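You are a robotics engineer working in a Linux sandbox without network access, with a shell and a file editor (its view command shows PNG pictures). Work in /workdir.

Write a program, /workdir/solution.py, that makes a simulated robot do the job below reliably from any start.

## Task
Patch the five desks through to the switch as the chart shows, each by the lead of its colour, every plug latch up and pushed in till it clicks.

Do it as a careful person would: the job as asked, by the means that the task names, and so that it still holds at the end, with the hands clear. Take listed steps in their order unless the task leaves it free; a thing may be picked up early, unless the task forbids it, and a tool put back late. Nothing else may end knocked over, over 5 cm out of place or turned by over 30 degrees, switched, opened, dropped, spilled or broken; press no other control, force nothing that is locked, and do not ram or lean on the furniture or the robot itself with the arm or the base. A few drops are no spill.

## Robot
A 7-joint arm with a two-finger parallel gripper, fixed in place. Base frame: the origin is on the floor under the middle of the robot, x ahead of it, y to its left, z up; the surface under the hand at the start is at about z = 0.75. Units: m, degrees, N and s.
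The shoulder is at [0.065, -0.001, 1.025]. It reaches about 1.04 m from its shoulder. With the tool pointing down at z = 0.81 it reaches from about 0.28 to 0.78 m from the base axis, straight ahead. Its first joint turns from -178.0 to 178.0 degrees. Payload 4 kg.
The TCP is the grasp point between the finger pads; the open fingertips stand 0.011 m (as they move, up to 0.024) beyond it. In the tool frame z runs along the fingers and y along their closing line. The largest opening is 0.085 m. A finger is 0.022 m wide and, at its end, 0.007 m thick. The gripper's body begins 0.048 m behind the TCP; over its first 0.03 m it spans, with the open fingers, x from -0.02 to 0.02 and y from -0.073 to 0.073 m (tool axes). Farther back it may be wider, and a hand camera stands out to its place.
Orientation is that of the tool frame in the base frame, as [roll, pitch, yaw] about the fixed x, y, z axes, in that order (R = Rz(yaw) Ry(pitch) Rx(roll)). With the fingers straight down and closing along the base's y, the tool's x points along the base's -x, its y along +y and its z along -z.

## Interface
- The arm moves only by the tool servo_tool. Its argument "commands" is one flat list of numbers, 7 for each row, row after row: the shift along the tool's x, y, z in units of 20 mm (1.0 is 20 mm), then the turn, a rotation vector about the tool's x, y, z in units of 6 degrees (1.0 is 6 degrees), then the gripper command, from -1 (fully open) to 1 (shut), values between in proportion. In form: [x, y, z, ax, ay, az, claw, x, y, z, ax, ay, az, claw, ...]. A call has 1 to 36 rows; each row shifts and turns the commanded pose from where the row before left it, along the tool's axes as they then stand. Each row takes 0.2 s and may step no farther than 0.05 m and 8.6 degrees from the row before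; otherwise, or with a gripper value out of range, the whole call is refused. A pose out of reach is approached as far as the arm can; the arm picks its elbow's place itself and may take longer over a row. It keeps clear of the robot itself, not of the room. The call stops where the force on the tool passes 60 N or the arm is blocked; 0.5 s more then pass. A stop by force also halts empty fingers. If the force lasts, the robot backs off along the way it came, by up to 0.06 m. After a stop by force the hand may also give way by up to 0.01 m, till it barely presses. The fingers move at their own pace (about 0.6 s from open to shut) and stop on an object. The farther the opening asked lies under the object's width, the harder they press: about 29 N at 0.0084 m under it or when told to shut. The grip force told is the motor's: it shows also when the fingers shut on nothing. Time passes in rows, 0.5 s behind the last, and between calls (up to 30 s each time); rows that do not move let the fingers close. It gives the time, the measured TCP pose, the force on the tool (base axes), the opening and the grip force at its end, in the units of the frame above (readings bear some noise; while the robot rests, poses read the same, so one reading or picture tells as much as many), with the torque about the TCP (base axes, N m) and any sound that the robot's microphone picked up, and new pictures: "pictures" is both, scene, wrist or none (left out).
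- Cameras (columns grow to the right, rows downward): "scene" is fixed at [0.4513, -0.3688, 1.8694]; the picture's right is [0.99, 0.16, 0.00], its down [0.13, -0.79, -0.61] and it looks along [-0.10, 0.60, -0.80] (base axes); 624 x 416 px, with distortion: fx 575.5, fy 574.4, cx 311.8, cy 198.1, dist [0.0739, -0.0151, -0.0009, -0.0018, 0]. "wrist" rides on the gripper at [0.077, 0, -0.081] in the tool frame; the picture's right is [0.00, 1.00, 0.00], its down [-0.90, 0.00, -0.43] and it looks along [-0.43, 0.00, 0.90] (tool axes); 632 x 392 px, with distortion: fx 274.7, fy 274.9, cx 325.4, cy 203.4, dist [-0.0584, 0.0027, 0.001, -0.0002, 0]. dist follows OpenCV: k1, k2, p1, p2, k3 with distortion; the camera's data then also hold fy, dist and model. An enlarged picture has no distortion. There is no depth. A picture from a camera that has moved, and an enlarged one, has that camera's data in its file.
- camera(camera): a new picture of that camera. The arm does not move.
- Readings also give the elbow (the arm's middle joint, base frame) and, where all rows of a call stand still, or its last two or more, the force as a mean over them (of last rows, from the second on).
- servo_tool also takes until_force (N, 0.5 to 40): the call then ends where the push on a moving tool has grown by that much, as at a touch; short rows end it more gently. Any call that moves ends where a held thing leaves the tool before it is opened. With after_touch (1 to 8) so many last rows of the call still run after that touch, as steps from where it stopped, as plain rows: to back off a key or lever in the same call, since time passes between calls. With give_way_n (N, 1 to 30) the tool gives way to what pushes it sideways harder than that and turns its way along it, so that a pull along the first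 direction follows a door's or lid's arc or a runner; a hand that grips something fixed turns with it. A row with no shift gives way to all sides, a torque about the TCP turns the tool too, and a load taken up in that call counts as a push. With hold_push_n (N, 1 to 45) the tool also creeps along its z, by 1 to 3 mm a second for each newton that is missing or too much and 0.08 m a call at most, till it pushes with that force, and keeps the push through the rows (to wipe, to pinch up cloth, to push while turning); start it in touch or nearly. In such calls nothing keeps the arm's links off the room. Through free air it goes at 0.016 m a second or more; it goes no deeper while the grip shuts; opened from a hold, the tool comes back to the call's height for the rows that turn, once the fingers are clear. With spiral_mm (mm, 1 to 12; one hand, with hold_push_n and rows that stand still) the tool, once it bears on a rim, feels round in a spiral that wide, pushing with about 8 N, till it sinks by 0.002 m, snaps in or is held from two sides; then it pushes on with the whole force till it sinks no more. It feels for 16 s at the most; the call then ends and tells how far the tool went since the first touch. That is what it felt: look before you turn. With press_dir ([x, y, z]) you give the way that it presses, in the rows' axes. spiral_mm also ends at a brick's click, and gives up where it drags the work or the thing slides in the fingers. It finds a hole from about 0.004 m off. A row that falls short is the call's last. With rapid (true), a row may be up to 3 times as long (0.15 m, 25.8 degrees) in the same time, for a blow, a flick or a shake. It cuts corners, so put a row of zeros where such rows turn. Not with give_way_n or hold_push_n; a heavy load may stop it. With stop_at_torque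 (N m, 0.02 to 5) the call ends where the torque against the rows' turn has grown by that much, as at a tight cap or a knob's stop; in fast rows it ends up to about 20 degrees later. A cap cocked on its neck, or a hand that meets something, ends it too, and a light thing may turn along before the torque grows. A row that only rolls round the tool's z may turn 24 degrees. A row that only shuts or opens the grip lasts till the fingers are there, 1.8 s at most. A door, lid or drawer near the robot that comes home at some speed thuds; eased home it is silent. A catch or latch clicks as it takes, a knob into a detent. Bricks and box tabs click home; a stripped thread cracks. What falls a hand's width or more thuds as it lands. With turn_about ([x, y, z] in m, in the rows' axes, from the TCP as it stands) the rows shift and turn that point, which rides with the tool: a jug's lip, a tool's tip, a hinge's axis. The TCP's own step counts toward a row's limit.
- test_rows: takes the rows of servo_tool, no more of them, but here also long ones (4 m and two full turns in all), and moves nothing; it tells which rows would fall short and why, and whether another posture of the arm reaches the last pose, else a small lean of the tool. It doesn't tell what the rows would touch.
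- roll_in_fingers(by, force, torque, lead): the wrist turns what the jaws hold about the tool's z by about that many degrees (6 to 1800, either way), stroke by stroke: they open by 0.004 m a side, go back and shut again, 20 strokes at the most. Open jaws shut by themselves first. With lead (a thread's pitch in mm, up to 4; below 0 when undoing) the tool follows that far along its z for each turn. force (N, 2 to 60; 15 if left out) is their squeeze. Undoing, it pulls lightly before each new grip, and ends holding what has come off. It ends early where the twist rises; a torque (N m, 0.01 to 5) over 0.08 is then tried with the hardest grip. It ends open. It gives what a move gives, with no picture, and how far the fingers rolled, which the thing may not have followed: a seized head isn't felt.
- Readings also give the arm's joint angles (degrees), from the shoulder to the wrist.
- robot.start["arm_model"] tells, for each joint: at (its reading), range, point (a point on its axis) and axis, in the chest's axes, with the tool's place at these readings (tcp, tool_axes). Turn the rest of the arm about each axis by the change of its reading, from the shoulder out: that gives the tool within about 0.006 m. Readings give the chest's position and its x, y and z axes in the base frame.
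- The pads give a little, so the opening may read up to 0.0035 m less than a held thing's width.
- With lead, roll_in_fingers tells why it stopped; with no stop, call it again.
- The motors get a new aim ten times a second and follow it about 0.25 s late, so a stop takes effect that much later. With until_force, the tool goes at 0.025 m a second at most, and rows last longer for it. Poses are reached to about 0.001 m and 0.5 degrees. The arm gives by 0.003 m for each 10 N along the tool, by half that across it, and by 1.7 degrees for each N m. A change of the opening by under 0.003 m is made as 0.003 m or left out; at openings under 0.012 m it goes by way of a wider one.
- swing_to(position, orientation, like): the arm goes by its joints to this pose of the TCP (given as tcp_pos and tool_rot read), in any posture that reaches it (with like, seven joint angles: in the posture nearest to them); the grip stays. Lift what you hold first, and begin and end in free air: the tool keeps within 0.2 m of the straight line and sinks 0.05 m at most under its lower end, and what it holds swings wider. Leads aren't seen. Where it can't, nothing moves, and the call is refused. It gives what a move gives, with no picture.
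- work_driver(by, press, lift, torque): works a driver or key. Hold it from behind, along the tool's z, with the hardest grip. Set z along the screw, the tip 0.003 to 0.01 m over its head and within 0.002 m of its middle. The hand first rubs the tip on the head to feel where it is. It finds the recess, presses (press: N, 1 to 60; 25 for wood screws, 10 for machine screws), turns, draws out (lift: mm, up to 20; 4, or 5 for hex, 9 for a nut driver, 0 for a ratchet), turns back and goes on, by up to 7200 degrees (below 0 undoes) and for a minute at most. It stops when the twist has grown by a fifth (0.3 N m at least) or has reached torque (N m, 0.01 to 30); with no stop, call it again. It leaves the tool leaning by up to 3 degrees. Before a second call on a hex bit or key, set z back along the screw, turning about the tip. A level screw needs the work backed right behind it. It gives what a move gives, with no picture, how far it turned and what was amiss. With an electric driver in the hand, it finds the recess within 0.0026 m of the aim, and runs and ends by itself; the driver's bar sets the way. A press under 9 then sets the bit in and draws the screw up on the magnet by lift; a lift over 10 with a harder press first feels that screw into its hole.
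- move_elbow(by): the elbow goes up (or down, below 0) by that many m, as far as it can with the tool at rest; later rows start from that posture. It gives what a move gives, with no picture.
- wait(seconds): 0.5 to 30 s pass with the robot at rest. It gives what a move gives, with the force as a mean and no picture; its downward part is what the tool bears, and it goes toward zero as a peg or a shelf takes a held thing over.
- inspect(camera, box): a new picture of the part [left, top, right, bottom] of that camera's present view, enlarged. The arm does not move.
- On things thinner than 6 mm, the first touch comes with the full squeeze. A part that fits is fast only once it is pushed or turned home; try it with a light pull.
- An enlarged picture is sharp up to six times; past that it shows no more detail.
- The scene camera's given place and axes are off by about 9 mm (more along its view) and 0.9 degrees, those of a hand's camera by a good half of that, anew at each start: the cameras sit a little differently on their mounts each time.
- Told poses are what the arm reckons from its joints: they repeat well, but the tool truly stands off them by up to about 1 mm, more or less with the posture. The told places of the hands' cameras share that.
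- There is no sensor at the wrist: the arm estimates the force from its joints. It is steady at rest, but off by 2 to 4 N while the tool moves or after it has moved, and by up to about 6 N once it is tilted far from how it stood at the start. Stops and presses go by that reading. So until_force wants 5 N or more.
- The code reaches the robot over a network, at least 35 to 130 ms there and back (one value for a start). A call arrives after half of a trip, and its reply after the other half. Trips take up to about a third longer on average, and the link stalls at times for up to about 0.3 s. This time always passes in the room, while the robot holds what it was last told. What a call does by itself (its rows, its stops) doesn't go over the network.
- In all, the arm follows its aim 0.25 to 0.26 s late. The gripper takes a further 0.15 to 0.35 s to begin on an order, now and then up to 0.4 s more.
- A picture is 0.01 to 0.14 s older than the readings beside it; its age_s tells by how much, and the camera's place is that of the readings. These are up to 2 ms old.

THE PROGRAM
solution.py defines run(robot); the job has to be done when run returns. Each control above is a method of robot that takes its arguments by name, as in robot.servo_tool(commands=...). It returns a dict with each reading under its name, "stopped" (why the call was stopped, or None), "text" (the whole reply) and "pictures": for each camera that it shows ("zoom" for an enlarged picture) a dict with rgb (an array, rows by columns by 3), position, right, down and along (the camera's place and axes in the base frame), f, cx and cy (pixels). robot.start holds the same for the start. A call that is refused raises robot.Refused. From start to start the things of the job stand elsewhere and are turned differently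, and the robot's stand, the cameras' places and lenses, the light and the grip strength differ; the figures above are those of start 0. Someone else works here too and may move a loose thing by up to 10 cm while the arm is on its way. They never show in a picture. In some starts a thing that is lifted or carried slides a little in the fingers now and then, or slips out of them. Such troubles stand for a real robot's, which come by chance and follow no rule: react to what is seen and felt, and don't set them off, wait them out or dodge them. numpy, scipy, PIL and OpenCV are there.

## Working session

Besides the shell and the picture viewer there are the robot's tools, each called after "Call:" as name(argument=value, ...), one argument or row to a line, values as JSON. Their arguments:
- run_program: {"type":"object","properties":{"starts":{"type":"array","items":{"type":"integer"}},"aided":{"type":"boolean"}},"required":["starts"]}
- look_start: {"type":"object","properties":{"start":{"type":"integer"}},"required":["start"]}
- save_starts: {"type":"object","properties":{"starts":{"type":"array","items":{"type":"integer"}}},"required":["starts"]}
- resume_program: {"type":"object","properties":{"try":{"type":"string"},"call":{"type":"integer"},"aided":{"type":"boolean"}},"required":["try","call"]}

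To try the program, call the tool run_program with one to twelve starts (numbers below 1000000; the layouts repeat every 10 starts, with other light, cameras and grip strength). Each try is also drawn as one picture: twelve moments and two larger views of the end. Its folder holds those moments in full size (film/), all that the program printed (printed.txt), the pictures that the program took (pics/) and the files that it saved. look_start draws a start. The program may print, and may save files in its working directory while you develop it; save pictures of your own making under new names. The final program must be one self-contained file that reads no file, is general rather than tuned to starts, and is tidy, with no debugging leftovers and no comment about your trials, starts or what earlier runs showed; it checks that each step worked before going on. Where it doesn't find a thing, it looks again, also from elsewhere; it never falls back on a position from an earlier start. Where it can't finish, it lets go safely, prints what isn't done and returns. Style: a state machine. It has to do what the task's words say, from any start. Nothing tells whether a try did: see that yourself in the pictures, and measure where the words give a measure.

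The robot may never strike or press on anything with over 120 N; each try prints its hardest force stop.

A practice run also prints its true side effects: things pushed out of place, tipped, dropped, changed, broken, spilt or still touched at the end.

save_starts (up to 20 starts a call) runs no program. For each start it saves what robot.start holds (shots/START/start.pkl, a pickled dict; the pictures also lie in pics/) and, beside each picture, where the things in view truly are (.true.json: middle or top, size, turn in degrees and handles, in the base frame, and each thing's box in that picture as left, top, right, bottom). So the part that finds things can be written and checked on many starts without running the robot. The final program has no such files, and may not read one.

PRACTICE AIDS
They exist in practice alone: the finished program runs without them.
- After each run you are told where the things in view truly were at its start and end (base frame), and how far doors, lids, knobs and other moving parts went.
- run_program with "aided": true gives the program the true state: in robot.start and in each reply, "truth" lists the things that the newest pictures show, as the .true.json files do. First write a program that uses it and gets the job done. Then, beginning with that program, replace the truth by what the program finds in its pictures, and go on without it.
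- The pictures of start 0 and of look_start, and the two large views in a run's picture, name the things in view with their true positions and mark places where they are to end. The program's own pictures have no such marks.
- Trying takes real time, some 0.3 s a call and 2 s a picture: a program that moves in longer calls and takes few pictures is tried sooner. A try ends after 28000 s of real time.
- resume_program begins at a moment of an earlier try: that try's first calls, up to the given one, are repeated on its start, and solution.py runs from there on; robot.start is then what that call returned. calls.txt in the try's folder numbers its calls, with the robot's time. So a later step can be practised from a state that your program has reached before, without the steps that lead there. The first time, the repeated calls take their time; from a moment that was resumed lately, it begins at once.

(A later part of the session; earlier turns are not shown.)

```bash
cd /workdir && cat src/f_plug.py
```

```text
BARE, HIDDEN = -1, -2
LINK = 4 * MM
ON_TABLE = np.array([3 * MM, 3 * MM, 1 * MM, 0.02, 0.03, 0.1])  # How far off a plug may lie from where the plan has it.


class Palette:
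    """Tells the leads apart by the hues that the chart gives them."""

    def __init__(self, white, hues):
        self.white, self.hues = white, np.array(hues)

    def classify(self, view):
        """For each pixel the lead that it shows, or BARE."""
        hue, saturation, chroma = colour_of(cv2.GaussianBlur(view.rgb, (0, 0), 0.7), self.white)
        off = np.abs(wrap(hue[..., None] - self.hues))
        lead = off.argmin(2)
        # Green is the palest lead, and shadows tend to blue.
        least = np.where(np.abs(self.hues - 140) < 40, 0.2, 0.3)[lead]
        vivid = (off.min(2) < 30) & (saturation > least) & (chroma > 0.07)
        leads = np.full(lead.shape, BARE, np.int16)
        for k in range(len(self.hues)):
            own = np.where(vivid & (lead == k), chroma, 0)
            leads[own > 0.48 * cv2.dilate(own, np.ones((7, 7)))] = k
        return leads


def paint_hull(image, pixels, value):
    hull = cv2.convexHull(np.clip(pixels, -5000, 5000).round().astype(np.int32))
    cv2.fillConvexPoly(image, hull, value)


def block(middle, axes, low, high):
    """The eight corners of a cuboid that is given in local coordinates."""
    return middle + np.array([[x, y, z] for x in (low[0], high[0]) for y in (low[1], high[1])
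                              for z in (low[2], high[2])]) @ axes.T


def patch(xs, ys):
    """A level grid of points, given in millimetres."""
    return np.stack(np.meshgrid(xs, ys, [0.0], indexing="ij"), -1).reshape(-1, 3) * MM


@dataclass(eq=False)
class Plug:
    lead: int
    pos: np.ndarray
    axes: np.ndarray
    score: float = 0.0
    cable: np.ndarray = None
    unseen: float = 0.0

    @property
    def heading(self):
        return bearing(self.axes[:, 0])

    def at(self, x, y=0.0, z=0.0):
        return self.pos + self.axes @ [x, y, z]

    def hull(self, margin=0.0):
        return block(self.pos, self.axes, np.array([TAIL, -BOOT[1], -BOOT[2]]) - margin,
                     np.array([NOSE[0], BOOT[1], BOOT[2]]) + margin)


class Plan:
    """The table from above: which lead lies where."""

    def __init__(self, views, palette, bench, seated, middle, axes, reach, cell):
        self.bench, self.seated = bench, seated
        self.middle, self.axes, self.cell = bench.above(middle, 7 * MM), axes, cell
        xs, ys = (np.arange(-r, r, cell) for r in reach)
        self.corner = np.array([xs[0], ys[0]])
        points = grid(self.middle, axes[:, 0], xs, axes[:, 1], ys)
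        self.leads, self.seen_from = np.full(points.shape[:2], HIDDEN, np.int16), np.zeros_like(points)
        for view in views:
            leads = palette.classify(view)
            for solid in [box.corners() for box in bench.boxes] + [plug.hull(1.5 * MM) for plug in seated]:
                paint_hull(leads, view.project(solid), HIDDEN)
            pixels = view.project(points).astype(np.float32)
            seen = cv2.remap(leads, pixels[..., 0], pixels[..., 1], cv2.INTER_NEAREST, borderValue=HIDDEN)
            unseen = self.leads == HIDDEN
            self.leads[unseen], self.seen_from[unseen] = seen[unseen], view.pos
        behind = (points - bench.middle) @ bench.axes[:, 0] > BOX_DEPTH
        self.leads[behind] = self.leads[[0, -1]] = self.leads[:, [0, -1]] = HIDDEN
        # Where two colours meet, they blend into specks of a third.
        self.solid = np.where(self.leads >= 0, BARE, self.leads)
        for lead in range(LEADS):
            parts, _ = ndimage.label(self.leads == lead)
            self.solid[(parts > 0) & (np.bincount(parts.ravel())[parts] * cell ** 2 > 50 * MM ** 2)] = lead

    def cells(self, points):
        return ((np.asarray(points) - self.middle) @ self.axes[:, :2] - self.corner) / self.cell

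    def points(self, rows_and_columns):
        return self.middle + (self.corner + rows_and_columns[..., ::-1] * self.cell) @ self.axes[:, :2].T

    def parallax(self, point):
        """How far a cable that lies on the table is from where the plan has it."""
        sight = point - self.lookup(point, self.seen_from)
        return sight * [1, 1, 0] * (self.bench.table + CABLE_WIDTH / 2 - self.middle[2]) / sight[2]

    def lookup(self, points, image=None):
        image = self.leads if image is None else image
        column, row = np.moveaxis(np.round(self.cells(points)).astype(int), -1, 0)
        return image[np.clip(row, 0, image.shape[0] - 1), np.clip(column, 0, image.shape[1] - 1)]

    def mask(self, chosen, blur):
        return cv2.GaussianBlur(np.float32(chosen), (0, 0), blur / self.cell)

    def search(self, lead):
        """The plugs of one lead: a coloured boot, its tail behind, and no colour beside or ahead."""
        def share(xs, ys, image):
            return np.array([self.lookup(spots[:, None] + patch(xs, ys) @ level_axes(heading).T, image).mean(1)
                             for heading in headings])

        own = self.mask(self.leads == lead, 0.9 * MM)
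        maybe = own + 0.5 * self.mask((self.leads != lead) & (self.leads >= 0), 0.9 * MM)
        size, stride = round(11 * MM / self.cell), round(1.5 * MM / self.cell)
        likely = (cv2.blur(maybe, (size, size)) > 0.62) & (cv2.blur(own, (2 * size, 2 * size)) > 0.2)
        spots, headings = self.points(np.argwhere(likely[::stride, ::stride]) * stride), np.arange(0, 360, 5)
        if not len(spots):
            return []
        flanks = np.sort([0.5 * share((-9, -3, 3, 9), [side * 10], own) + 0.3 * share((-19, -23), [side * 6.5], own)
                          for side in (1, -1)], axis=0)
        scores = (share(range(-10, 11, 4), (-5.5, -2, 2, 5.5), maybe) + 0.4 * share(range(-30, -13, 3), (-1, 1), maybe)
                  - 0.5 * share((15.5, 19, 23, 27), (-4, 0, 4), own) - 0.8 * flanks[0] - 0.2 * flanks[1]) / 1.4
        plugs = []
        while scores.max() > 0.58:
            turn, spot = np.unravel_index(scores.argmax(), scores.shape)
            plugs.append(Plug(lead, spots[spot] - UP * MM, level_axes(headings[turn]), scores.max()))
            local = (spots - spots[spot]) @ plugs[-1].axes
            scores[:, (np.abs(local[:, 0]) < 24 * MM) & (np.abs(local[:, 1]) < 10 * MM)] = 0
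        return plugs

    def trace(self, lead, start, heading=None):
        """The course of a cable from a point on it, followed under others, up to a boot or as far as it shows."""
        own, filled = self.mask(self.leads == lead, 1.5 * MM), self.mask(self.leads != BARE, 1.5 * MM)
        gain = 1.3 * np.clip(2 * own - 0.6, 0, 1) + 1.1 * filled - 1.3
        boots = ndimage.distance_transform_edt(ndimage.distance_transform_edt(own > 0.5) * self.cell < 6.2 * MM) * self.cell < 5 * MM
        start, turns = np.append(start[:2], self.middle[2]), np.radians([-24, -13, -6, 0, 6, 13, 24])
        if heading is None:
            paths, angles = np.tile(start, (18, 1, 1)), np.radians(np.arange(0, 360, 20))
        else:
            paths = (start + np.outer(np.arange(-3, 4) * MM, level_axes(heading)[:, 1]))[:, None]
            angles = np.full(len(paths), math.radians(heading))
        scores, in_boot, best_score, best = np.zeros(len(paths)), np.zeros(len(paths)), 0, paths[3]
        for n in range(round(1.08 * CABLE_LENGTH / LINK)):
            parent = np.repeat(np.arange(len(paths)), len(turns))
            turn = np.tile(turns, len(paths))
            angles = angles[parent] + turn
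            ends = paths[parent, -1] + LINK * np.column_stack([np.cos(angles), np.sin(angles), 0 * angles])
            in_boot = in_boot[parent] + ((in_boot[parent] > 0) | self.lookup(ends, boots) & (n > 6))
            scores = scores[parent] + self.lookup(ends, gain) - np.where(in_boot, 30, 3) * turn ** 2 - 100 * (in_boot > 6)
            order = np.argsort(-scores)
            kinds = np.column_stack([ends[order, :2] / (2 * MM), angles[order] / 0.2]).round()
            keep = order[np.sort(np.unique(kinds, axis=0, return_index=True)[1])[:120]]
            paths = np.concatenate([paths[parent[keep]], ends[keep, None]], 1)
            angles, scores, in_boot = angles[keep], scores[keep], in_boot[keep]
            if scores[0] > best_score:
                best_score, best = scores[0], paths[0]
            if scores[0] < best_score - 25:
                break
            if n > 12:
                column, row = self.cells(paths[0, -12]).round().astype(int)
                spent = gain[max(row - 3, 0):max(row + 4, 0), max(column - 3, 0):max(column + 4, 0)]
                spent[:] = np.minimum(spent, -0.2)
        return best

    def whole_course(self, lead):
        """The course of a cable, traced both ways from its longest piece."""
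        parts, count = ndimage.label(self.leads == lead)
        if not count:
            return []
        windows = ndimage.find_objects(parts)
        cells = np.argwhere(parts == 1 + max(range(count), key=lambda k: sum(side.stop - side.start for side in windows[k])))
        half = self.trace(lead, self.points(cells[len(cells) // 2]))
        return half if len(half) < 13 else np.vstack([half[:-10:-1], self.trace(lead, half[-10], bearing(half[-13] - half[-9]))])

    def loose_plugs(self, lead):
        """The free ends of a lead, each with the course of its cable.  An end that doesn't look
        like a plug, as under other cables or over the table's edge, has the score zero."""
        def end_of(course, unseen):
            way = unit(course[-6] - course[-11])
            near = [p for p in plugs if np.linalg.norm(p.pos[:2] - course[-2, :2]) < 25 * MM and p.axes[:, 0] @ way > 0.5
                    and np.linalg.norm(course[-20:] - p.at(TAIL), axis=1).min() < 6 * MM]
            plug = near[0] if near else Plug(lead, self.bench.above(course[-3], BOOT[2]), level_axes(bearing(way)))
            tail = np.linalg.norm(course[-20:] - plug.at(TAIL), axis=1)[::-1].argmin()
            return Plug(lead, plug.pos, plug.axes, plug.score, course[::-1][tail:], 0 if near else max(unseen, 0))

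        plugs = self.search(lead)
        ends = [plug for plug in self.seated if plug.lead == lead]
        seated = len(ends)
        for plug in plugs:
            if plug.score > 0.74 and len(ends) < 2:
                plug.cable = self.trace(lead, plug.at(TAIL), plug.heading + 180)
                if len(plug.cable) > 12 or plug.score > 0.85:
                    ends.append(plug)
        if len(ends) < 2:
            course = self.trace(lead, ends[0].at(TAIL), ends[0].heading + 180) if ends else []
            whole = self.whole_course(lead) if len(course) * LINK < 0.85 * CABLE_LENGTH else []
            if len(whole) > len(course) + 10:
                backward = ends and np.linalg.norm(whole[-1] - ends[0].pos) < np.linalg.norm(whole[0] - ends[0].pos)
                course = whole[::-1] if backward else whole
            if len(course) > 24:
                unseen = (CABLE_LENGTH - len(course) * LINK) / (2 - len(ends))
                ends += [end_of(way, unseen) for way in (course, course[::-1])[:2 - len(ends)]]
        return ends[seated:]

    def on_top(self, plug, length=CABLE_LENGTH):
        """The leads whose colour shows on the plug or on that length of its cable, and HIDDEN if part of it can't be seen."""
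        cable = plug.cable[:round(length / LINK) + 1]
        points = cable[:-1, None] + np.diff(cable, axis=0)[:, None] * np.arange(0, 1, MM / LINK)[:, None]
        leads = self.lookup(np.vstack([points.reshape(-1, 3), plug.pos + patch(range(-22, 31), [0]) @ plug.axes.T]), self.solid)
        return {lead for lead in (HIDDEN, *range(LEADS)) if lead != plug.lead and (leads == lead).sum() > 2}

    def touching(self, lead):
        near = cv2.dilate(np.uint8(self.solid == lead), np.ones((round(9 * MM / self.cell),) * 2))
        return set(np.unique(self.solid[near > 0]).tolist())


def boot_shapes():
    """Points on the skin of the boot, of its tail and of the first bit of cable: three convex parts."""
    radius = 1.5 * MM
    ball = np.array([unit(np.array(v) - 1.0) for v in np.ndindex(3, 3, 3) if v != (1, 1, 1)]) * radius
    boot = (block(np.zeros(3), np.eye(3), radius - BOOT, BOOT - radius)[:, None] + ball).reshape(-1, 3)
    turn = np.linspace(0, 2 * np.pi, 16, endpoint=False)

    def ring(x, r):
        return np.column_stack([np.full(16, x), r * np.cos(turn), r * np.sin(turn)])

    return [boot, np.vstack([ring(-BOOT[0], 4.8 * MM), ring(TAIL, 3.2 * MM)]),
            np.vstack([ring(TAIL, 2.3 * MM), ring(TAIL - 12 * MM, 2.3 * MM)])]


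BOOT_SHAPES = boot_shapes()


def outside(pixels, shape):
    """How far the pixels lie outside the convex hull of the shape; below zero inside."""
    hull = shape[cv2.convexHull(shape.astype(np.float32), returnPoints=False)[:, 0]]
    edge = np.roll(hull, -1, 0) - hull
    normal = edge[:, ::-1] * [1, -1] / np.linalg.norm(edge, axis=1, keepdims=True)
    return (pixels @ normal.T - (hull * normal).sum(1)).max(1)


def fit_plug(view, leads, guess, spread, reach=2.5 * MM, nose=None, start=None):
    """Fits the plug's outline to that of its colour in the picture.  `spread` is how far the guess
    may be off (three shifts, three turns, in its own axes); `nose` may give the pixel of the middle
    of its tip's upper edge.  The score is the share of the boot's outline that the picture bears out."""
    def posed(x):
        return Plug(guess.lead, guess.at(*x[:3]), guess.axes @ Rotation.from_rotvec(x[3:6]).as_matrix())

    def distances(x, pixels):
        plug = posed(x)
        return np.min([outside(pixels, view.project(plug.pos + s @ plug.axes.T)) for s in BOOT_SHAPES], 0) * pixel + x[6]

    def residuals(x, pixels, limit):
        misses = np.tanh(distances(x, pixels) / limit) * limit / (0.2 * MM) * math.sqrt(pixel / (8 * MM))
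        parts = [misses, x[:6] / spread, [x[6] / (0.3 * MM)]]
        if nose is not None:
            parts.append((view.project(posed(x).at(NOSE[0], 0, NOSE[2])) - nose) * pixel / (0.07 * MM))
        return np.concatenate(parts)

    own = np.uint8(leads == guess.lead)
    outlines, _ = cv2.findContours(cv2.morphologyEx(own, cv2.MORPH_CLOSE, np.ones((3, 3))), cv2.RETR_LIST, cv2.CHAIN_APPROX_NONE)
    if not outlines:
        return Plug(guess.lead, guess.pos, guess.axes)
    rim = np.concatenate(outlines)[:, 0]
    foreign = cv2.dilate(np.uint8((leads >= 0) & (leads != guess.lead)), np.ones((5, 5)))
    rim = rim[(foreign[rim[:, 1], rim[:, 0]] == 0) & (rim > 0).all(1) & (rim < np.array(own.shape[::-1]) - 1).all(1)].astype(float)
    pixel = (guess.pos - view.pos) @ view.axes[:, 2] / view.f
    x = np.zeros(7)
    if start is not None:
        x[:6] = *((start.pos - guess.pos) @ guess.axes), *Rotation.from_matrix(guess.axes.T @ start.axes).as_rotvec()
    for limit in (reach, reach / 2, 0.6 * MM):
        near = rim[np.abs(distances(x, rim)) < 1.5 * limit]
        x = least_squares(residuals, x, args=(near, limit), x_scale=[MM, MM, MM, 0.05, 0.05, 0.05, MM], max_nfev=12).x
    plug = posed(x)
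    outline = cv2.convexHull(view.project(plug.pos + BOOT_SHAPES[0] @ plug.axes.T).astype(np.float32))
    on_boot = np.abs(outside(rim, outline[:, 0].astype(float)) * pixel + x[6]) < 0.5 * MM
    plug.score = on_boot.sum() / cv2.arcLength(outline, True)
    return plug


def latch_roll(view, leads, plug):
    """How far the plug is rolled to its right, told by where the grey latch bites into the boot's
    colour.  None if it doesn't, as when the plug is on its side or upside down."""
    cell = 0.1 * MM
    xs, ys = np.arange(20, 170) * cell, np.arange(-110, 111) * cell
    points = grid(plug.at(0, 0, BOOT[2]), plug.axes[:, 0], xs, -plug.axes[:, 1], ys)
    own, bare = (np.uint8(view.sample(points, np.float32(leads == lead)) > 0.5) for lead in (plug.lead, BARE))
    parts, count = ndimage.label(own)
    if not count:
        return None
    boot, hull = parts == np.bincount(parts[parts > 0]).argmax(), np.zeros_like(own)
    paint_hull(hull, np.argwhere(boot)[:, ::-1], 1)
    depths = ndimage.grey_opening((hull & bare)[:, xs > xs[boot.any(0)].max() - 5 * MM].sum(1) * cell, 10)
    if depths.max() < 0.55 * MM:
        return None
    across = ys[depths > 0.55 * depths.max()] - ys[boot.any(1)].mean()
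    side = math.copysign(1, across.mean())
    inner = np.clip(min(side * across) / np.hypot(*LATCH[1:]), -1, 1)
    return side * max(math.degrees(math.asin(inner) + math.atan2(*LATCH[1:])), 0)


def latch_side(view, leads, plug):
    """1 if the latch rather shows as a thin, slanting line on the plug's right, -1 if on its left."""
    def line_on(side):
        line = np.linspace([13, -6.4 * side, 0], [19, -5.15 * side, 0], 30) * MM
        seen = view.sample(plug.pos + (line + patch([0], np.arange(-1.2, 1.3, 0.15))[:, None]) @ plug.axes.T, shades)
        a, b = (np.median(seen[4:-4] - flank, 1) for flank in (seen[:-8], seen[8:]))
        return np.maximum(np.minimum(a, b), np.minimum(-a, -b)).max()

    on_its_side = replace(plug, axes=plug.axes[:, [0, 2, 1]] * [1, 1, -1])
    fitted, shades = fit_plug(view, leads, on_its_side, ON_TABLE), np.log(view.rgb + 15)
    plug = Plug(plug.lead, fitted.pos, level_axes(fitted.heading))
    return max(1, -1, key=line_on)


def nose_tip(view, plug):
    """The middle of the tip's upper edge in the picture, where it stands out against a dark box."""
    grey = view.rgb.mean(2)
    top, (ahead, left, _) = plug.at(0, 0, NOSE[2]), plug.axes.T
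    steps, inside = np.arange(-3.5, 3.5, 0.05) * MM, np.arange(-4.5, 4.6, 0.5) * MM
    profile = view.sample(grid(top, ahead, NOSE[0] + steps, left, inside), grey).mean(0)
    if profile[:20].mean() < 1.4 * profile.min():
        return None
    tip = NOSE[0] + edge_between(ndimage.gaussian_filter1d(profile, 2), steps)
    steps, inside = np.arange(-1.2, 1.2, 0.03) * MM, tip - np.arange(1, 4, 0.25) * MM
    corners = []
    for side in (left, -left):
        profile = view.sample(grid(top, side, NOSE[1] + steps, ahead, inside), grey).mean(0)
        corners.append(top + ahead * tip + side * (NOSE[1] + edge_between(ndimage.gaussian_filter1d(profile, 2), steps)))
    return view.project(np.mean(corners, 0))


def locate_jack(view, box, index):
    """The middle of the jack's opening in this picture, or None if it isn't there to be seen."""
    def pattern(y, z):
        frame = (np.abs(y) < FRAME_SIZE[0] / 2) & (np.abs(z + JACK_HEIGHT - FRAME_HEIGHT) < FRAME_SIZE[1] / 2)
        opening = (np.abs(y) < 6.55 * MM) & (np.abs(z) < 4.55 * MM)
        notch = (np.abs(y) < 2.85 * MM) & (np.abs(z - 6.6 * MM) < 1.3 * MM)
        return cv2.GaussianBlur(np.float32(frame & ~opening & ~notch), (0, 0), 1.5)

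    cell, play = 0.1 * MM, 40
    ys, zs = np.arange(-75 - play, 76 + play) * cell, np.arange(-20 - play, 119 + play) * cell
    seen = view.sample(grid(box.port(index), box.axes[:, 1], ys, UP, zs), np.log(view.rgb.mean(2) + 8))
    likeness = cv2.matchTemplate(seen, pattern(*np.meshgrid(ys[play:-play], zs[play:-play])), cv2.TM_CCOEFF_NORMED)
    _, best, _, (column, row) = cv2.minMaxLoc(likeness)
    return box.port(index) + (box.axes[:, 1] * (column - play) + UP * (row - play)) * cell if best > 0.6 else None
```

```bash
cd /workdir && cat src/g_grasp.py
```

```text
@dataclass
class Grasp:
    """The tool's pose with the open fingertips on the table.  They come down `run_up` behind it
    and slide forward, which sweeps other cables off the plug.  Rolled, they also slide in from the side."""
    pos: np.ndarray
    axes: np.ndarray
    heading: float
    gap: float
    lean: float
    roll: float
    run_up: float

    @property
    def landing(self):
        return self.pos - level_axes(self.heading) @ [self.run_up, (self.roll - np.clip(self.roll, -15, 15)) / 6 * MM, 0]


def rolled_axes(heading, lean, roll):
    return Rotation.from_rotvec(level_axes(heading)[:, 0] * math.radians(roll)).as_matrix() @ tool_axes(heading, lean)


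def grasp_at(bench, point, heading, gap, lean=0.0, roll=0.0, run_up=0.0):
    axes = rolled_axes(heading, lean, roll)
    tips = bench.above(point, np.abs(axes[2, :2]) @ [11 * MM, gap / 2 + 7 * MM])
    return Grasp(tips - axes[:, 2] * TIP, axes, heading, gap, lean, roll, run_up)


def hand_is_clear(plan, pos, axes, gap, margin=2 * MM):
    """Whether the hand can come straight down to this pose past the boxes and the seated plugs."""
    heights = np.arange(0, 80, 3) * MM
    out, half = gap / 2 + np.interp(heights, *HAND.T), np.where(heights < 37 * MM, 11 * MM, 14 * MM)
    points = pos + np.vstack([np.column_stack([x * half, y * out, TIP - heights])
                              for x in (-1, 0, 1) for y in (-1, -0.5, 0, 0.5, 1)]) @ axes.T
    low = points[points[:, 2] < plan.bench.table + BOX_HEIGHT + margin]
    if any((box.distance(low) < margin).any() for box in plan.bench.boxes):
        return False
    for plug in plan.seated:
        x, y, z = ((low - plug.pos) @ plug.axes).T
        if ((x > TAIL - 8 * MM) & (np.abs(y) < BOOT[1] + margin) & (z < BOOT[2] + margin)).any():
            return False
    return True


def can_reach(point, heading, lean=0.0):
    """Whether the hand can hover over this point of the table with that heading."""
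    hover = np.append(point[:2], TABLE_Z + HOVER)
    return abs(wrap(heading - bearing(point - SHOULDER))) < 152 and 0.28 < stretch(hover, heading, lean) < 0.72


def clutter(plan, plugs):
    """The plan's obstacles: 1 for a cable, 4 for a plug."""
    image = np.float32(plan.leads >= 0)
    for plug in plugs:
        paint_hull(image, plan.cells(plug.hull()), 4)
    return image


def clutter_around(plan, plug, others, length):
    """The obstacles that stay when the plug is moved with that length of its cable."""
    moved = np.zeros(plan.leads.shape, np.uint8)
    course = np.vstack([plug.at(NOSE[0]), plug.cable[:round(length / LINK)]])
    cv2.polylines(moved, [plan.cells(course).round().astype(np.int32)], False, 1, round(24 * MM / plan.cell))
    image = clutter(plan, others)
    return np.where(moved & (plan.leads == plug.lead) & (image < 4), 0, image)


def under_fingers(plan, image, grasp, start, end):
    """The image under the fingertips while they slide from `start` to `end`, behind the grasp."""
    out = np.arange(-1, 10, 1.5) + grasp.gap / 2 / MM
    points = patch(np.arange(-start / MM - 12, 12.1 - end / MM, 2), [*out, *-out])
    return plan.lookup(grasp.pos + grasp.axes[:, 2] * TIP + points @ level_axes(grasp.heading).T, image)


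def is_covered(plan, plug):
    leads = plan.lookup(plug.pos + patch(range(-20, 31), (-3, 0, 3)) @ plug.axes.T)
    return ((leads >= 0) & (leads != plug.lead)).sum() > 5


def plan_grasp(plan, plug, others, lean, tilt):
    """The plainest way to take the plug by its boot, with the camera behind it and the hand rolled
    by about `tilt`, or None."""
    if not can_reach(plug.pos, plug.heading):
        return None
    image = clutter(plan, others)
    paint_hull(image, plan.cells(plug.hull(1.5 * MM)), 0)
    covered = is_covered(plan, plug)
    best_cost, best = math.inf, None
    for roll, gap, back, run_up in product((0, 8, -8, 13, -13), (22, 19), (2, 7, 11, -4), range(0, 49, 6)):
        cost = roll ** 2 / 32 + (22 - gap) / 4 + max(back, -3 * back) / 6 + run_up / 15 + (run_up > 0)
        if cost >= best_cost or abs(tilt + roll) > 42:
            continue
        grasp = grasp_at(plan.bench, plug.at(-back * MM), plug.heading, gap * MM, lean, tilt + roll, run_up * MM)
        landing = under_fingers(plan, image, grasp, grasp.run_up, grasp.run_up)
        if landing.mean() > 0.01:
            if covered or run_up or roll or landing.max() > 1:
                continue
            cost += 2
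        if under_fingers(plan, image, grasp, grasp.run_up, 0).max() > 1:
            cost += 3
        if cost < best_cost and all(hand_is_clear(plan, pos, grasp.axes, grasp.gap) and plan.bench.to_edge(pos) > 0
                                    for pos in (grasp.pos, grasp.landing)):
            best_cost, best = cost, grasp
    return best


def crowding(plan, image, pos, heading):
    """How poor a place this is for a plug that is to be picked up."""
    bench, axes = plan.bench, level_axes(heading)
    near = plan.lookup(pos + patch(range(-36, 37, 3), range(-27, 28, 3)) @ axes.T, image).mean()
    wide = plan.lookup(pos + patch(range(-54, 55, 6), range(-48, 49, 6)) @ axes.T, image).mean()
    ahead, left, _ = (pos - bench.middle) @ bench.axes
    astray = max(0, 85 * MM - bench.room(pos)) + max(0, ahead + 60 * MM) + 3 * max(0, 50 * MM - bench.to_edge(pos), abs(left) - 0.4)
    grasp = grasp_at(bench, pos, heading, OPEN)
    awkward = not (can_reach(pos, heading - 15) and can_reach(pos, heading + 15) and hand_is_clear(plan, grasp.pos, grasp.axes, OPEN, 12 * MM))
    return 30 * near + 15 * wide + astray / (15 * MM) + 4 * awkward


def other_way_round(cable):
    """Where a cable crosses itself at a flat angle, it may as well run round that loop the other way."""
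    crossings = np.argwhere(np.triu(cdist(cable, cable) < 1.5 * CABLE_WIDTH, 20))
    start, end = max(crossings, key=lambda crossing: crossing[0] - crossing[1], default=(0, 0))
    return np.vstack([cable[:start], cable[end:start:-1], cable[end:]])


def plan_tow(plan, plug, others, vain):
    """A grasp on the plug's cable, away from the spots where that was in vain, and points and
    headings for the hand that bring the plug into the open.  None if the cable has no free stretch."""
    bench, image = plan.bench, clutter(plan, others)
    best_cost, best = math.inf, None
    for k in range(3, min(len(plug.cable) - 3, round(0.6 * CABLE_LENGTH / LINK)), 2):
        length = k * LINK
        if length / (60 * MM) + 1 > best_cost:
            break
        spot, heading = plug.cable[k], bearing(plug.cable[k - 2] - plug.cable[k + 2])
        grasp = grasp_at(bench, spot, heading if can_reach(spot, heading) else heading + 180, 17 * MM)
        if (under_fingers(plan, image, grasp, 2 * MM, -2 * MM).mean() > 0.01 or bench.to_edge(spot) < 15 * MM
                or not can_reach(spot, grasp.heading) or not hand_is_clear(plan, grasp.pos, grasp.axes, grasp.gap, 3 * MM)):
            continue
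        liftable = plug.score and length < 90 * MM and not plan.on_top(plug, length + 30 * MM)
        around = clutter_around(plan, plug, others, length + (0.03 if liftable else 0.1))
        effort = length / (60 * MM) + 4 * sum(np.linalg.norm((old - spot)[:2]) < 35 * MM for old in vain)
        cost, path = (plan_swing if liftable else plan_pull)(plan, plug, around, grasp, length, best_cost - effort)
        if path:
            best_cost, best = cost + effort, (grasp, spot, path)
    return best


def may_tow(plan, plug, grasp, length, hand, turn):
    """Whether the hand may go there with the cable, held that far from the plug."""
    def strain(point):
        taut = [np.linalg.norm(point - seated.at(TAIL)) + length + plug.unseen + 50 * MM - CABLE_LENGTH
                for seated in plan.seated if seated.lead == plug.lead]
        return np.array([55 * MM - bench.to_edge(point), abs(bench.aside(point)) - WORKING_WIDTH / 2, *taut])

    bench, heading = plan.bench, grasp.heading + turn
    return ((strain(hand) <= np.maximum(strain(grasp.pos), 0)).all() and can_reach(hand, heading)
            and hand_is_clear(plan, hand, tool_axes(heading), grasp.gap, 3 * MM))


def plan_pull(plan, plug, around, grasp, length, best_cost):
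    """The cheapest straight pull that trails the plug into the open, and its cost."""
    rod, best = (plug.pos - grasp.pos)[:2], None
    reach, k = np.linalg.norm(rod) + plug.unseen, round(length / LINK)
    for angle in range(-100, 101, 20):
        way, path = level_axes(bearing(plug.cable[k + 2] - plug.cable[k - 2]) + angle)[:, 0], []
        trailer, turn = grasp.pos[:2] + unit(rod) * reach, 0
        for n in range(1, 31):
            hand, cost = grasp.pos + way * n * 10 * MM, n / 10 + abs(angle) / 150
            trailer = hand[:2] + unit(trailer - hand[:2]) * reach
            turn += np.clip(wrap(bearing(trailer - hand[:2]) - bearing(rod) - turn), -7, 7)
            if cost > best_cost or not may_tow(plan, plug, grasp, length, hand, turn):
                break
            path.append((hand + UP * 18 * MM, grasp.heading + turn))
            if n >= 4 and n % 2 == 0:
                trailing = plug.heading if reach > 0.15 else bearing(rod)
                cost += crowding(plan, around, plan.bench.above(trailer, BOOT[2]), trailing + turn)
                if cost < best_cost:
                    best_cost, best = cost, [(grasp.pos + UP * 18 * MM, grasp.heading), path[-1]]
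    return best_cost, best


def plan_swing(plan, plug, around, grasp, length, best_cost):
    """The cheapest way to lift the plug by a short bit of its cable and lay it in the open, and its cost."""
    rod, best = (plug.pos - grasp.pos) * [1, 1, 0], None
    for shift, turn in product(patch(range(-144, 145, 18), range(-144, 145, 18)), (0, 25, -25, 50, -50)):
        cost = np.linalg.norm(shift) / (70 * MM) + abs(turn) / 50
        hand, swung = grasp.pos + shift, level_axes(turn) @ rod
        if cost > best_cost or np.linalg.norm(shift + swung - rod) < 30 * MM:
            continue
        cost += crowding(plan, around, plan.bench.above(hand + swung, BOOT[2]), plug.heading + turn)
        if cost < best_cost and may_tow(plan, plug, grasp, length, hand, turn):
            lift, heading = UP * (length + 45 * MM), grasp.heading + turn
            best_cost, best = cost, [(grasp.pos + lift, grasp.heading), (hand + lift + unit(swung) * length / 2, heading),
                                     (hand + UP * 18 * MM, heading)]
    return best_cost, best


def brink(bench, plug):
    """Where the plug's cable runs over the table's edge, or None."""
    return next((point for point in plug.cable if bench.to_edge(point) < 0), None)


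def winding(plug, twin):
    """Above zero for a pair's left plug: its cable turns to its right, and its twin lies there."""
    ways = np.diff(plug.cable[::4], axis=0)
    turn = wrap(np.diff(np.degrees(np.arctan2(ways[:, 1], ways[:, 0])))).sum()
    return turn + 60 * unit(plug.pos - twin.pos) @ plug.axes[:, 1]


@dataclass(eq=False)
class Siding:
    """Where a lead waits for its turn: the places of its plugs and its bend, then points along it.  With
    a path for the shut fingers, it has to be drawn there by its bend."""
    outline: np.ndarray
    cost: float
    path: list = None


def outline_of(plugs):
    bend, _ = find_bend(plugs) or (plugs[0].pos, None)
    return np.vstack([plugs[0].pos, plugs[-1].pos, bend, *(plug.at(20 * MM) for plug in plugs),
                      *(plug.cable[:round(CABLE_LENGTH / LINK / len(plugs)):4] for plug in plugs)])


def hemmed_in(plan, pos, heading):
    grasp = grasp_at(plan.bench, pos, heading, OPEN)
    return not (can_reach(pos, heading) and plan.bench.to_edge(pos) > 15 * MM and hand_is_clear(plan, grasp.pos, grasp.axes, OPEN))


def hook_at(plan, point, heading, gap=0.0):
    """The pose that has the fingertips on this point, or None.  Far out they lean, and then
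    turn away from the robot."""
    bench = plan.bench
    lean, turn = (np.interp(stretch(bench.above(point, HOVER)), span, [0, 30]) for span in ([0.68, 0.78], [0.78, 0.85]))
    heading += np.clip(wrap(bearing(point - SHOULDER) - heading), -turn, turn)
    hook = grasp_at(bench, point + level_axes(heading)[:, 0] * min(lean / 3, 8) * MM, heading, gap, lean)
    on_table = bench.to_edge(point) > 20 * MM and abs(bench.aside(point)) < WORKING_WIDTH / 2
    return hook if on_table and can_reach(hook.pos, heading, lean) and hand_is_clear(plan, hook.pos, hook.axes, gap, 4 * MM) else None


def find_bend(plugs):
    """The middle of a free lead's cable and the way into that bend, or None if the lead isn't folded."""
    cable, between = max((plug.cable for plug in plugs), key=len), (plugs[0].pos + plugs[-1].pos) / 2
    if len(plugs) < 2 or len(cable) * LINK < 0.58 * CABLE_LENGTH:
        return None
    k = max(range(round(0.4 * CABLE_LENGTH / LINK), min(round(0.6 * CABLE_LENGTH / LINK), len(cable) - 7)),
            key=lambda k: np.linalg.norm(cable[k] - between))
    inward = unit(cable[k - 7] + cable[k + 7] - 2 * cable[k])
    return (cable[k], inward) if inward @ unit(between - cable[k]) > 0.6 else None


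def within_reach(pos, heading=0.0, lean=0.0):
    """The point, or one that is nearer to the robot."""
    while stretch(pos, heading, lean) > 0.705:
        pos = pos - unit((pos - SHOULDER) * [1, 1, 0]) * 5 * MM
    return pos


@dataclass
class Landing:
    """Where a hoisted lead is to lie: the middle between its plugs and their heading.  The hand is
    turned by `twist` from facing away from the robot."""
    middle: np.ndarray
    heading: float
    twist: float

    def path(self, bench, sway=0.0):
        """Points, headings and leans for the hand that lay down a lead which hangs that far behind the fingers."""
        lean = np.clip(sway / SWAY_PER_DEGREE, 0, 30) if abs(self.twist) < 90 else 0
        for along, height, share in ((25, 370, 1), (0, 338, 1), (-65, 305, 1), (-155, 230, 0.8), (-235, 120, 0.4), (-275, 42, 0)):
            pos = bench.above(self.middle + level_axes(self.heading)[:, 0] * along * MM, height * MM)
            azimuth = bearing(pos - SHOULDER)
            facing = azimuth + np.clip(self.twist + wrap(bearing(self.middle - SHOULDER) - azimuth), -150, 150)
            yield pos + level_axes(facing)[:, 0] * share * (sway - lean * SWAY_PER_DEGREE), facing, share * lean


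def plan_hoist(plan, plugs, others, jacks, flip):
    """A grasp on a free lead's bend; points, headings and leans for the hand that lift the lead; and where
    to lay it, on its other face if `flip`: its plugs in the open, its bend in front of its jacks.  Or None."""
    found = find_bend(plugs)
    if not found:
        return None
    bench, (bend, inward) = plan.bench, found
    image = np.where(plan.leads == plugs[0].lead, 0, clutter(plan, others))
    side = min((90, -90), key=lambda side: abs(wrap(bearing(inward) + side - bearing(bend - SHOULDER))))
    grasp = hook_at(plan, bend, bearing(inward) + side)
    if grasp:
        facing = level_axes(grasp.heading - side)[:, 0]
        spot = min((point for plug in plugs for point in plug.cable if np.linalg.norm(point - bend) < 15 * MM), key=facing.dot)
        grasp = hook_at(plan, spot + facing * 3 * MM, bearing(inward) + side, 20 * MM)
    if not grasp or under_fingers(plan, image, grasp, 0, 0).mean() > (0.6 if flip else 0.01):
        return None
    cost, middle, heading = min(landings(plan, image, others, jacks), key=lambda landing: landing[0])
    global INFO; INFO = cost, middle, heading
    if cost > 6:
        return None
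    path = []
    for height, farthest in ((120, 20), (250, 120), (370, 240)):
        spots = [bench.above(bend + inward * along * MM, height * MM) for along in range(20, farthest + 1, 20)]
        pos = next((pos for pos in spots if stretch(pos, grasp.heading, grasp.lean) < 0.705), spots[-1])
        path.append((within_reach(pos, grasp.heading, grasp.lean), grasp.heading, grasp.lean))
    return grasp, spot, path, Landing(middle, heading, wrap(heading + side + 180 * flip - bearing(middle - SHOULDER)))


def landings(plan, image, others, jacks):
    """Places for the middle between a hoisted lead's plugs: cost, point and heading."""
    bench = plan.bench
    waiting = np.float32(np.isin(plan.solid, [plug.lead for plug in others]))
    for front, left, turn, side in product(range(120, 241, 15), range(220, 421, 20), (60, 75, 90, 105), (1, -1)):
        middle, heading = bench.spot(-front * MM, side * left * MM, BOOT[2]), bench.heading + side * turn
        axes = level_axes(heading)
        bend = middle - axes[:, 0] * CABLE_LENGTH / 2
        if stretch(bench.above(middle + axes[:, 0] * 25 * MM, 0.37)) < 0.718 and bench.to_edge(bend) > 60 * MM:
            yield (np.mean([crowding(plan, image, middle + axes[:, 1] * y * MM, heading) for y in (-65, -30, 30, 65)]) * 2
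                   + 60 * plan.lookup(middle + patch(range(-300, 0, 6), range(-54, 55, 3)) @ axes.T, waiting).mean()
                   + max(drag_of(bend, jack) for jack in jacks) / (40 * MM) + max(0, 0.16 - bench.to_edge(middle)) / (25 * MM)
                   + abs(turn - 80) / 30 + abs(left - 340) / 200), middle, heading


def drag_of(bend, jack):
    """How far a lead's bend is dragged when one of its plugs is taken to the jack."""
    return max(0, np.linalg.norm(jack - bend) - CABLE_LENGTH / 2 - 30 * MM)


def round_about(bench, plugs, goal):
    """Points that take the first plug round its lead's bend to the goal, so that its cable doesn't push the bend away."""
    found = find_bend(plugs)
    if not found:
        return []
    start, end = ((point - found[0]) * [1, 1, 0] for point in (plugs[0].pos, goal))
    swing = wrap(bearing(end) - bearing(start))
    points = [found[0] + level_axes(turn) @ start * 0.9 for turn in np.linspace(0, swing, 2 + int(abs(swing) / 50))[1:-1]]
    return [bench.above(point, HOVER + 30 * MM) - bench.axes[:, 0] * max(0, bench.to_edge(point) - bench.depth) for point in points]


def plan_sidings(plan, plugs, others):
    """The places that a free lead can be drawn to by its bend.  It keeps its shape and swings into
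    line like a trailer."""
    found = find_bend(plugs)
    if not found:
        return []
    (bend, inward), outline, sidings = found, outline_of(plugs), []
    room = ndimage.distance_transform_edt((clutter(plan, plugs + others) == 0) & (plan.leads != HIDDEN)) * plan.cell
    spots = bend + patch(range(16, 31, 2), range(-6, 7, 2)) @ level_axes(bearing(inward)).T
    spot = max(spots, key=lambda spot: min(plan.lookup(spot, room), 18 * MM))
    if plan.lookup(spot, room) <= 12 * MM:
        return []
    foreign = np.float32((plan.solid >= 0) & (plan.solid != plugs[0].lead))
    in_the_way = cv2.dilate(foreign, np.ones((round(14 * MM / plan.cell),) * 2))
    axis = (bend - outline[:2].mean(0)) * [1, 1, 0]
    heading = min(bearing(axis) + 90, bearing(axis) - 90, key=lambda heading: abs(wrap(heading - bearing(bend - SHOULDER))))
    contact = bend + unit(spot - bend) * (7 * MM + CABLE_WIDTH / 2)
    for angle in range(-60, 61, 15):
        way, cost = level_axes(bearing(axis) + angle)[:, 0], 1.5 + abs(angle) / 45
        path = [hook_at(plan, spot, heading), hook_at(plan, contact, heading)]
        for n in range(1, 29):
            lag = 2 * math.atan(math.tan(math.radians(angle / 2)) * math.exp(-n * 10 * MM / np.linalg.norm(axis)))
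            turn, point = angle - math.degrees(lag), contact + way * n * 10 * MM
            moved = point + (outline - contact) @ level_axes(turn).T
            path.append(hook_at(plan, point, heading + turn))
            # Leaning along their way, the fingertips would ride up on the cable.
            if any(hook is None for hook in path) or path[-1].axes[:, 2] @ way > 0.1 or plan.lookup(point, in_the_way):
                break
            cost += 0.03 + 0.5 * plan.lookup(moved[:2], in_the_way).sum()
            if n % 3 == 1 and n > 1 and hook_at(plan, point + way * 20 * MM, heading + turn):
                poor = sum(6 * hemmed_in(plan, pos, plug.heading + turn) for pos, plug in zip(moved, plugs))
                brim = np.interp(plan.bench.to_edge(moved).min() / MM, [0, 15, 35], [12, 3, 0])
                sidings.append(Siding(moved, cost + poor + brim, path.copy()))
    return sidings


def jostling(first, later, beneath):
    """How much two waiting leads get in each other's way, for all pairs of their sidings.  Worst
    is to lift the first from beneath the later."""
    a, b = (np.array([siding.outline[:, :2] for siding in sidings]) for sidings in (first, later))
    gaps = cdist(a.reshape(-1, 2), b.reshape(-1, 2)).reshape(a.shape[:2] + b.shape[:2]) / MM
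    touching = np.interp(gaps.min((1, 3)), [10, 25], [10 + 4 * beneath, 0])
    touching[0, 0] = 14 * beneath
    return (touching + np.interp(gaps[:, :2].min(3), [16, 34], [3, 0]).sum(1) + np.interp(gaps[:, 2].min(2), [25, 50], [4, 0])
            + np.interp(gaps[..., :2].min(1), [16, 34], [1.5, 0]).sum(2))


def exposure(bench, seats, spots, woven):
    """How much a lead in these seats gets in the way of plugs at these spots.  It comes to lie in
    a V that points at the robot, and shuts them in or covers them.  The second is worse for a
    lead that is woven into another, as it can't be hoisted out."""
    right, left = sorted(((seat.at(TAIL) - bench.middle) @ bench.axes[:, :2] for seat in seats), key=lambda tail: tail[1])
    sag = np.array([0.92 * math.sqrt(max(CABLE_LENGTH ** 2 - np.sum((left - right) ** 2), 0)) / 2, 0])
    corners = np.array([right, right - 0.2 * sag, (left + right) / 2 - sag, left - 0.2 * sag, left])
    course = np.linspace(corners[:-1], corners[1:], 20).reshape(-1, 2)
    spots = (spots - bench.middle) @ bench.axes[:, :2]
    distance = np.linalg.norm(spots[..., None, :] - course, axis=-1).min(-1)
    inside = spots[..., 0] > np.interp(spots[..., 1], corners[1:4, 1], corners[1:4, 0], math.inf, math.inf)
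    return np.interp(np.where(inside, -distance, distance) / MM, [-60, -30, 15, 55], [2.5, 6, 6, 0] if woven else [5, 5, 4, 0])
```

```bash
cd /workdir && cat src/a_head.py src/b_arm.py && sed -n 300,318p src/h_job.py
```

```text
"""Patch five desks through to a switch as the patch chart shows.

The wrist camera finds the two boxes, calibrates its own mount on their jacks and labels, and
reads the chart.  Then, plug by plug: look, grip from above, carry, measure plug and jack in one
picture, push till the latch clicks, let go.  `Job` is the state machine.
"""
import math
from collections import Counter, defaultdict
from dataclasses import dataclass, field, replace
from enum import Enum, auto
from itertools import combinations, permutations, product, takewhile

import cv2
import numpy as np
from scipy import ndimage
from scipy.optimize import least_squares
from scipy.spatial.distance import cdist
from scipy.spatial.transform import Rotation

MM = 0.001
UP = np.array([0.0, 0.0, 1.0])
TABLE_Z = 0.75
WORKING_WIDTH = 1.1
LEADS = 5

# The boxes.  Heights are above the table.
PORTS, PITCH = 6, 38 * MM
BOX_WIDTH, BOX_DEPTH, BOX_HEIGHT = 249 * MM, 105 * MM, 60 * MM
JACK_HEIGHT, FRAME_HEIGHT = 30 * MM, 30.9 * MM
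FRAME_SIZE, LABEL_SIZE, LABEL_BACK = (19.2 * MM, 18.9 * MM), (33.4 * MM, 22.5 * MM), 15.1 * MM

# A plug, from the middle of its coloured boot: x toward the nose, z toward the latch.
BOOT = np.array([12.2, 7.0, 6.0]) * MM
NOSE = np.array([30.2, 5.85, 4.05]) * MM
LATCH = np.array([10.2, 2.1, 7.1]) * MM
TAIL = -22.4 * MM
SEATED = 13.5 * MM
CABLE_LENGTH, CABLE_WIDTH = 0.555, 4.6 * MM
SWAY_PER_DEGREE = 3.2 * MM  # How far the plugs of a lead that hangs by its bend follow the hand's lean.

# The hand.
FULL_GAP, OPEN = 85 * MM, 22 * MM
TIP, HOVER = 24.5 * MM, 100 * MM
# Its outline beside the jaws: height over the fingertips, and how far it stands out from a pad.
HAND = np.array([[0, 7.5], [6, 10], [12, 13], [39, 14], [46, 29], [60, 37], [80, 48]]) * MM

# The arm: its shoulder, the way from its wrist to the TCP, and how far it gives for each newton.
SHOULDER = np.array([0.065, 0.0, 1.025])
WRIST, GIVE = 0.31, 0.3 * MM


def unit(v):
    return np.asarray(v, float) / max(np.linalg.norm(v), 1e-12)


def wrap(degrees):
    return (degrees + 180) % 360 - 180


def bearing(v):
    return math.degrees(math.atan2(v[1], v[0]))


def level_axes(heading):
    """Columns: ahead, left and up, for a heading in degrees."""
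    return Rotation.from_euler("z", heading, degrees=True).as_matrix()


def tool_axes(heading, lean=0.0):
    """Fingers down, or leaning ahead; they close across the heading and the camera is behind."""
    return Rotation.from_euler("yz", [180 - lean, heading], degrees=True).as_matrix()


def rectangle(middle, a, b):
    return np.array([middle - a - b, middle + a - b, middle + a + b, middle - a + b])


def stretch(pos, heading=0.0, lean=0.0):
    """How far the wrist is from the shoulder.  The elbow is straight at 0.73."""
    return np.linalg.norm(pos - WRIST * tool_axes(heading, lean)[:, 2] - SHOULDER)


def lean_for(pos, heading, most=16):
    """The least lean that brings the pose within easy reach."""
    return min(range(0, most + 1, 4), key=lambda lean: max(stretch(pos, heading, lean), 0.695))
class Arm:
    """Absolute moves on top of the robot's relative rows."""

    def __init__(self, robot):
        self.robot = robot
        self.claw = -1.0
        self.heard = ""
        self.note(robot.start)
        self.aim_here()

    def note(self, reply):
        self.pos = np.array(reply["tcp_pos"], float)
        self.axes = Rotation.from_euler("xyz", reply["tool_rot"], degrees=True).as_matrix()
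        self.force = np.array(reply["contact_force"], float)
        self.gap = reply["finger_gap"]
        self.joints = reply["joint angles"]
        self.stopped = reply["stopped"]
        self.fell_short = any(key.startswith("out of reach") for key in reply)
        self.heard += str(reply.get("heard") or "")

    def aim_here(self):
        self.aim, self.aim_axes = self.pos.copy(), self.axes.copy()

    @property
    def heading(self):
        return bearing(self.aim_axes[:, 1]) - 90

    @property
    def lean(self):
        z = self.aim_axes[:, 2]
        return math.degrees(math.atan2(z @ level_axes(self.heading)[:, 0], -z[2]))

    def follow(self, poses, rest=1, **options):
        """Runs through the poses, one row each.  True if nothing stopped the move."""
        while poses:
            batch, poses = poses[:34], poses[34:]
            rows, pos, axes = [], self.aim, self.aim_axes
            for to, to_axes in batch:
                turn = Rotation.from_matrix(axes.T @ to_axes).as_rotvec(degrees=True)
                rows += [*(axes.T @ (to - pos) / 0.02), *(turn / 6), self.claw]
                pos, axes = to, to_axes
            if not poses:
                rows += [0, 0, 0, 0, 0, 0, self.claw] * rest
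            self.note(self.robot.servo_tool(commands=[float(r) for r in rows], **options))
            if self.stopped and "row's line" in self.stopped:
                way = unit(pos - self.aim)
                self.aim = self.aim + way * ((self.pos - self.aim) @ way)
                if not np.allclose(axes, self.aim_axes, atol=0.01):
                    self.aim_axes = self.axes.copy()
                return False
            if self.stopped or self.fell_short:
                self.aim_here()
                return False
            self.aim, self.aim_axes = pos.copy(), axes.copy()
        if np.linalg.norm(self.force) < 6:
            # The commanded pose isn't reported; unloaded readings scatter round it.
            slip = Rotation.from_matrix(self.aim_axes.T @ self.axes).as_rotvec()
            self.aim = self.aim + 0.3 * (self.pos - self.aim)
            self.aim_axes = self.aim_axes @ Rotation.from_rotvec(0.3 * slip).as_matrix()
        return True

    def line(self, to, axes=None, step=0.03, **options):
        """A straight move, with at most a small turn."""
        axes = self.aim_axes if axes is None else axes
        turn = Rotation.from_matrix(self.aim_axes.T @ axes).as_rotvec()
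        n = max(1, math.ceil(np.linalg.norm(to - self.aim) / step),
                math.ceil(math.degrees(np.linalg.norm(turn)) / 5))
        return self.follow([(self.aim + (to - self.aim) * s,
                             self.aim_axes @ Rotation.from_rotvec(turn * s).as_matrix())
                            for s in np.arange(1, n + 1) / n], **options)

    def turn_to(self, to, heading):
        """The turn to that pose which doesn't pass the heading that faces the robot."""
        before, after = bearing(self.aim - SHOULDER), bearing(to - SHOULDER)
        return wrap(heading - after) - wrap(self.heading - before) + wrap(after - before)

    def travel(self, to, heading, lean=0.0, step=0.04, spin=7.5, **options):
        """A move with any turn."""
        turn, tilt = self.turn_to(to, heading), lean - self.lean
        roll = Rotation.from_matrix(tool_axes(self.heading, self.lean).T @ self.aim_axes)
        angle = math.hypot(turn, tilt) + math.degrees(roll.magnitude())
        n = max(1, math.ceil(np.linalg.norm(to - self.aim) / step), math.ceil(angle / spin))
        return self.follow([(self.aim + (to - self.aim) * s,
                             tool_axes(self.heading + turn * s, self.lean + tilt * s)
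                             @ Rotation.from_rotvec(roll.as_rotvec() * (1 - s)).as_matrix())
                            for s in np.arange(1, n + 1) / n], rest=2, **options)

    def rise_to(self, z, step=0.03):
        return self.aim[2] >= z or self.line(np.append(self.aim[:2], z), step=step, rest=0)

    def touch(self, way, force=6.0):
        """Moves along `way` till it meets something.  True if it did."""
        return not self.line(self.aim + way, step=4 * MM, rest=0, until_force=force)

    def open_to(self, gap):
        claw = 1 - 2 * gap / FULL_GAP
        if claw != self.claw:
            self.claw = claw
            self.follow([(self.aim, self.aim_axes)], rest=0)

    def press(self, way, force, rows, **options):
        """Pushes along `way` (base axes) with a steady force."""
        if self.follow([(self.aim, self.aim_axes)] * rows, rest=0, hold_push_n=force,
                       press_dir=[float(v) for v in self.aim_axes.T @ way], **options):
            self.aim = self.aim + way * ((self.pos - self.aim - GIVE * self.force) @ way)

    def relax(self, way):
        """Takes a push along `way` off."""
        self.line(self.aim + way * (GIVE * self.force @ way), step=6 * MM)

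    def reset_posture(self):
        """Elbow up and away from the mast, and the last joint mid-range when the camera is behind the fingers."""
        azimuth = bearing(self.pos - SHOULDER)
        for reach, height, lean in ((0.42, 1.12, 0), (0.5, 1.15, 20), (0.35, 1.2, 10), (0.58, 1.25, 50)):
            for side in (-1, 1):
                pos = SHOULDER * [1, 1, 0] + level_axes(azimuth) @ [reach, 0, height]
                rot = Rotation.from_matrix(tool_axes(azimuth, lean)).as_euler("xyz", degrees=True)
                like = [azimuth + side * 20, 25, side * 30, 85, side * 160, -75, 0]
                try:
                    self.note(self.robot.swing_to(position=pos.tolist(), orientation=rot.tolist(), like=like))
                except self.robot.Refused:
                    continue
                self.aim_here()
                if self.joints[5] < 0:
                    return True
        return False

    def raise_elbow(self):
        try:
            self.note(self.robot.move_elbow(by=0.3))
        except self.robot.Refused:
            pass


            self.over[lead] = self.over[lead].union(*map(self.plan.on_top, plugs)) & self.plan.touching(lead) & set(loose)
        order = self.schedule(loose)
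        moves = [(lead, sidings[0]) for lead, sidings in order.items() if sidings[0].path and lead not in self.laid_out]
        if moves:
            self.move = min(moves, key=lambda move: (len(self.over[move[0]]), move[1].cost))
            return State.SHUNT
        # A lead that is woven into a half-patched one gets one end plugged in before it can be hauled away.
        first = next(iter(order))
        woven = self.over[first] if self.anchor(first) else ()
        lead = next((lead for lead in order if lead in woven and not self.anchor(lead) and self.tries[lead] < 4), first)
        self.tries[lead] += 1
        self.move = next(((lead, siding) for siding in order[lead] if siding.path), None)
        plugs, sockets = loose[lead], sorted((s for s in empty if s.lead == lead), key=lambda s: -bearing(s.box.foot))
        # The left plug of a pair goes to the left box, so that the lead isn't crossed.
        if len(plugs) == 2:
            self.pairs = list(zip(max(permutations(plugs), key=lambda pair: winding(*pair)), sockets))
        else:
            self.pairs = list(product(plugs, sockets))
        return State.PICK
```

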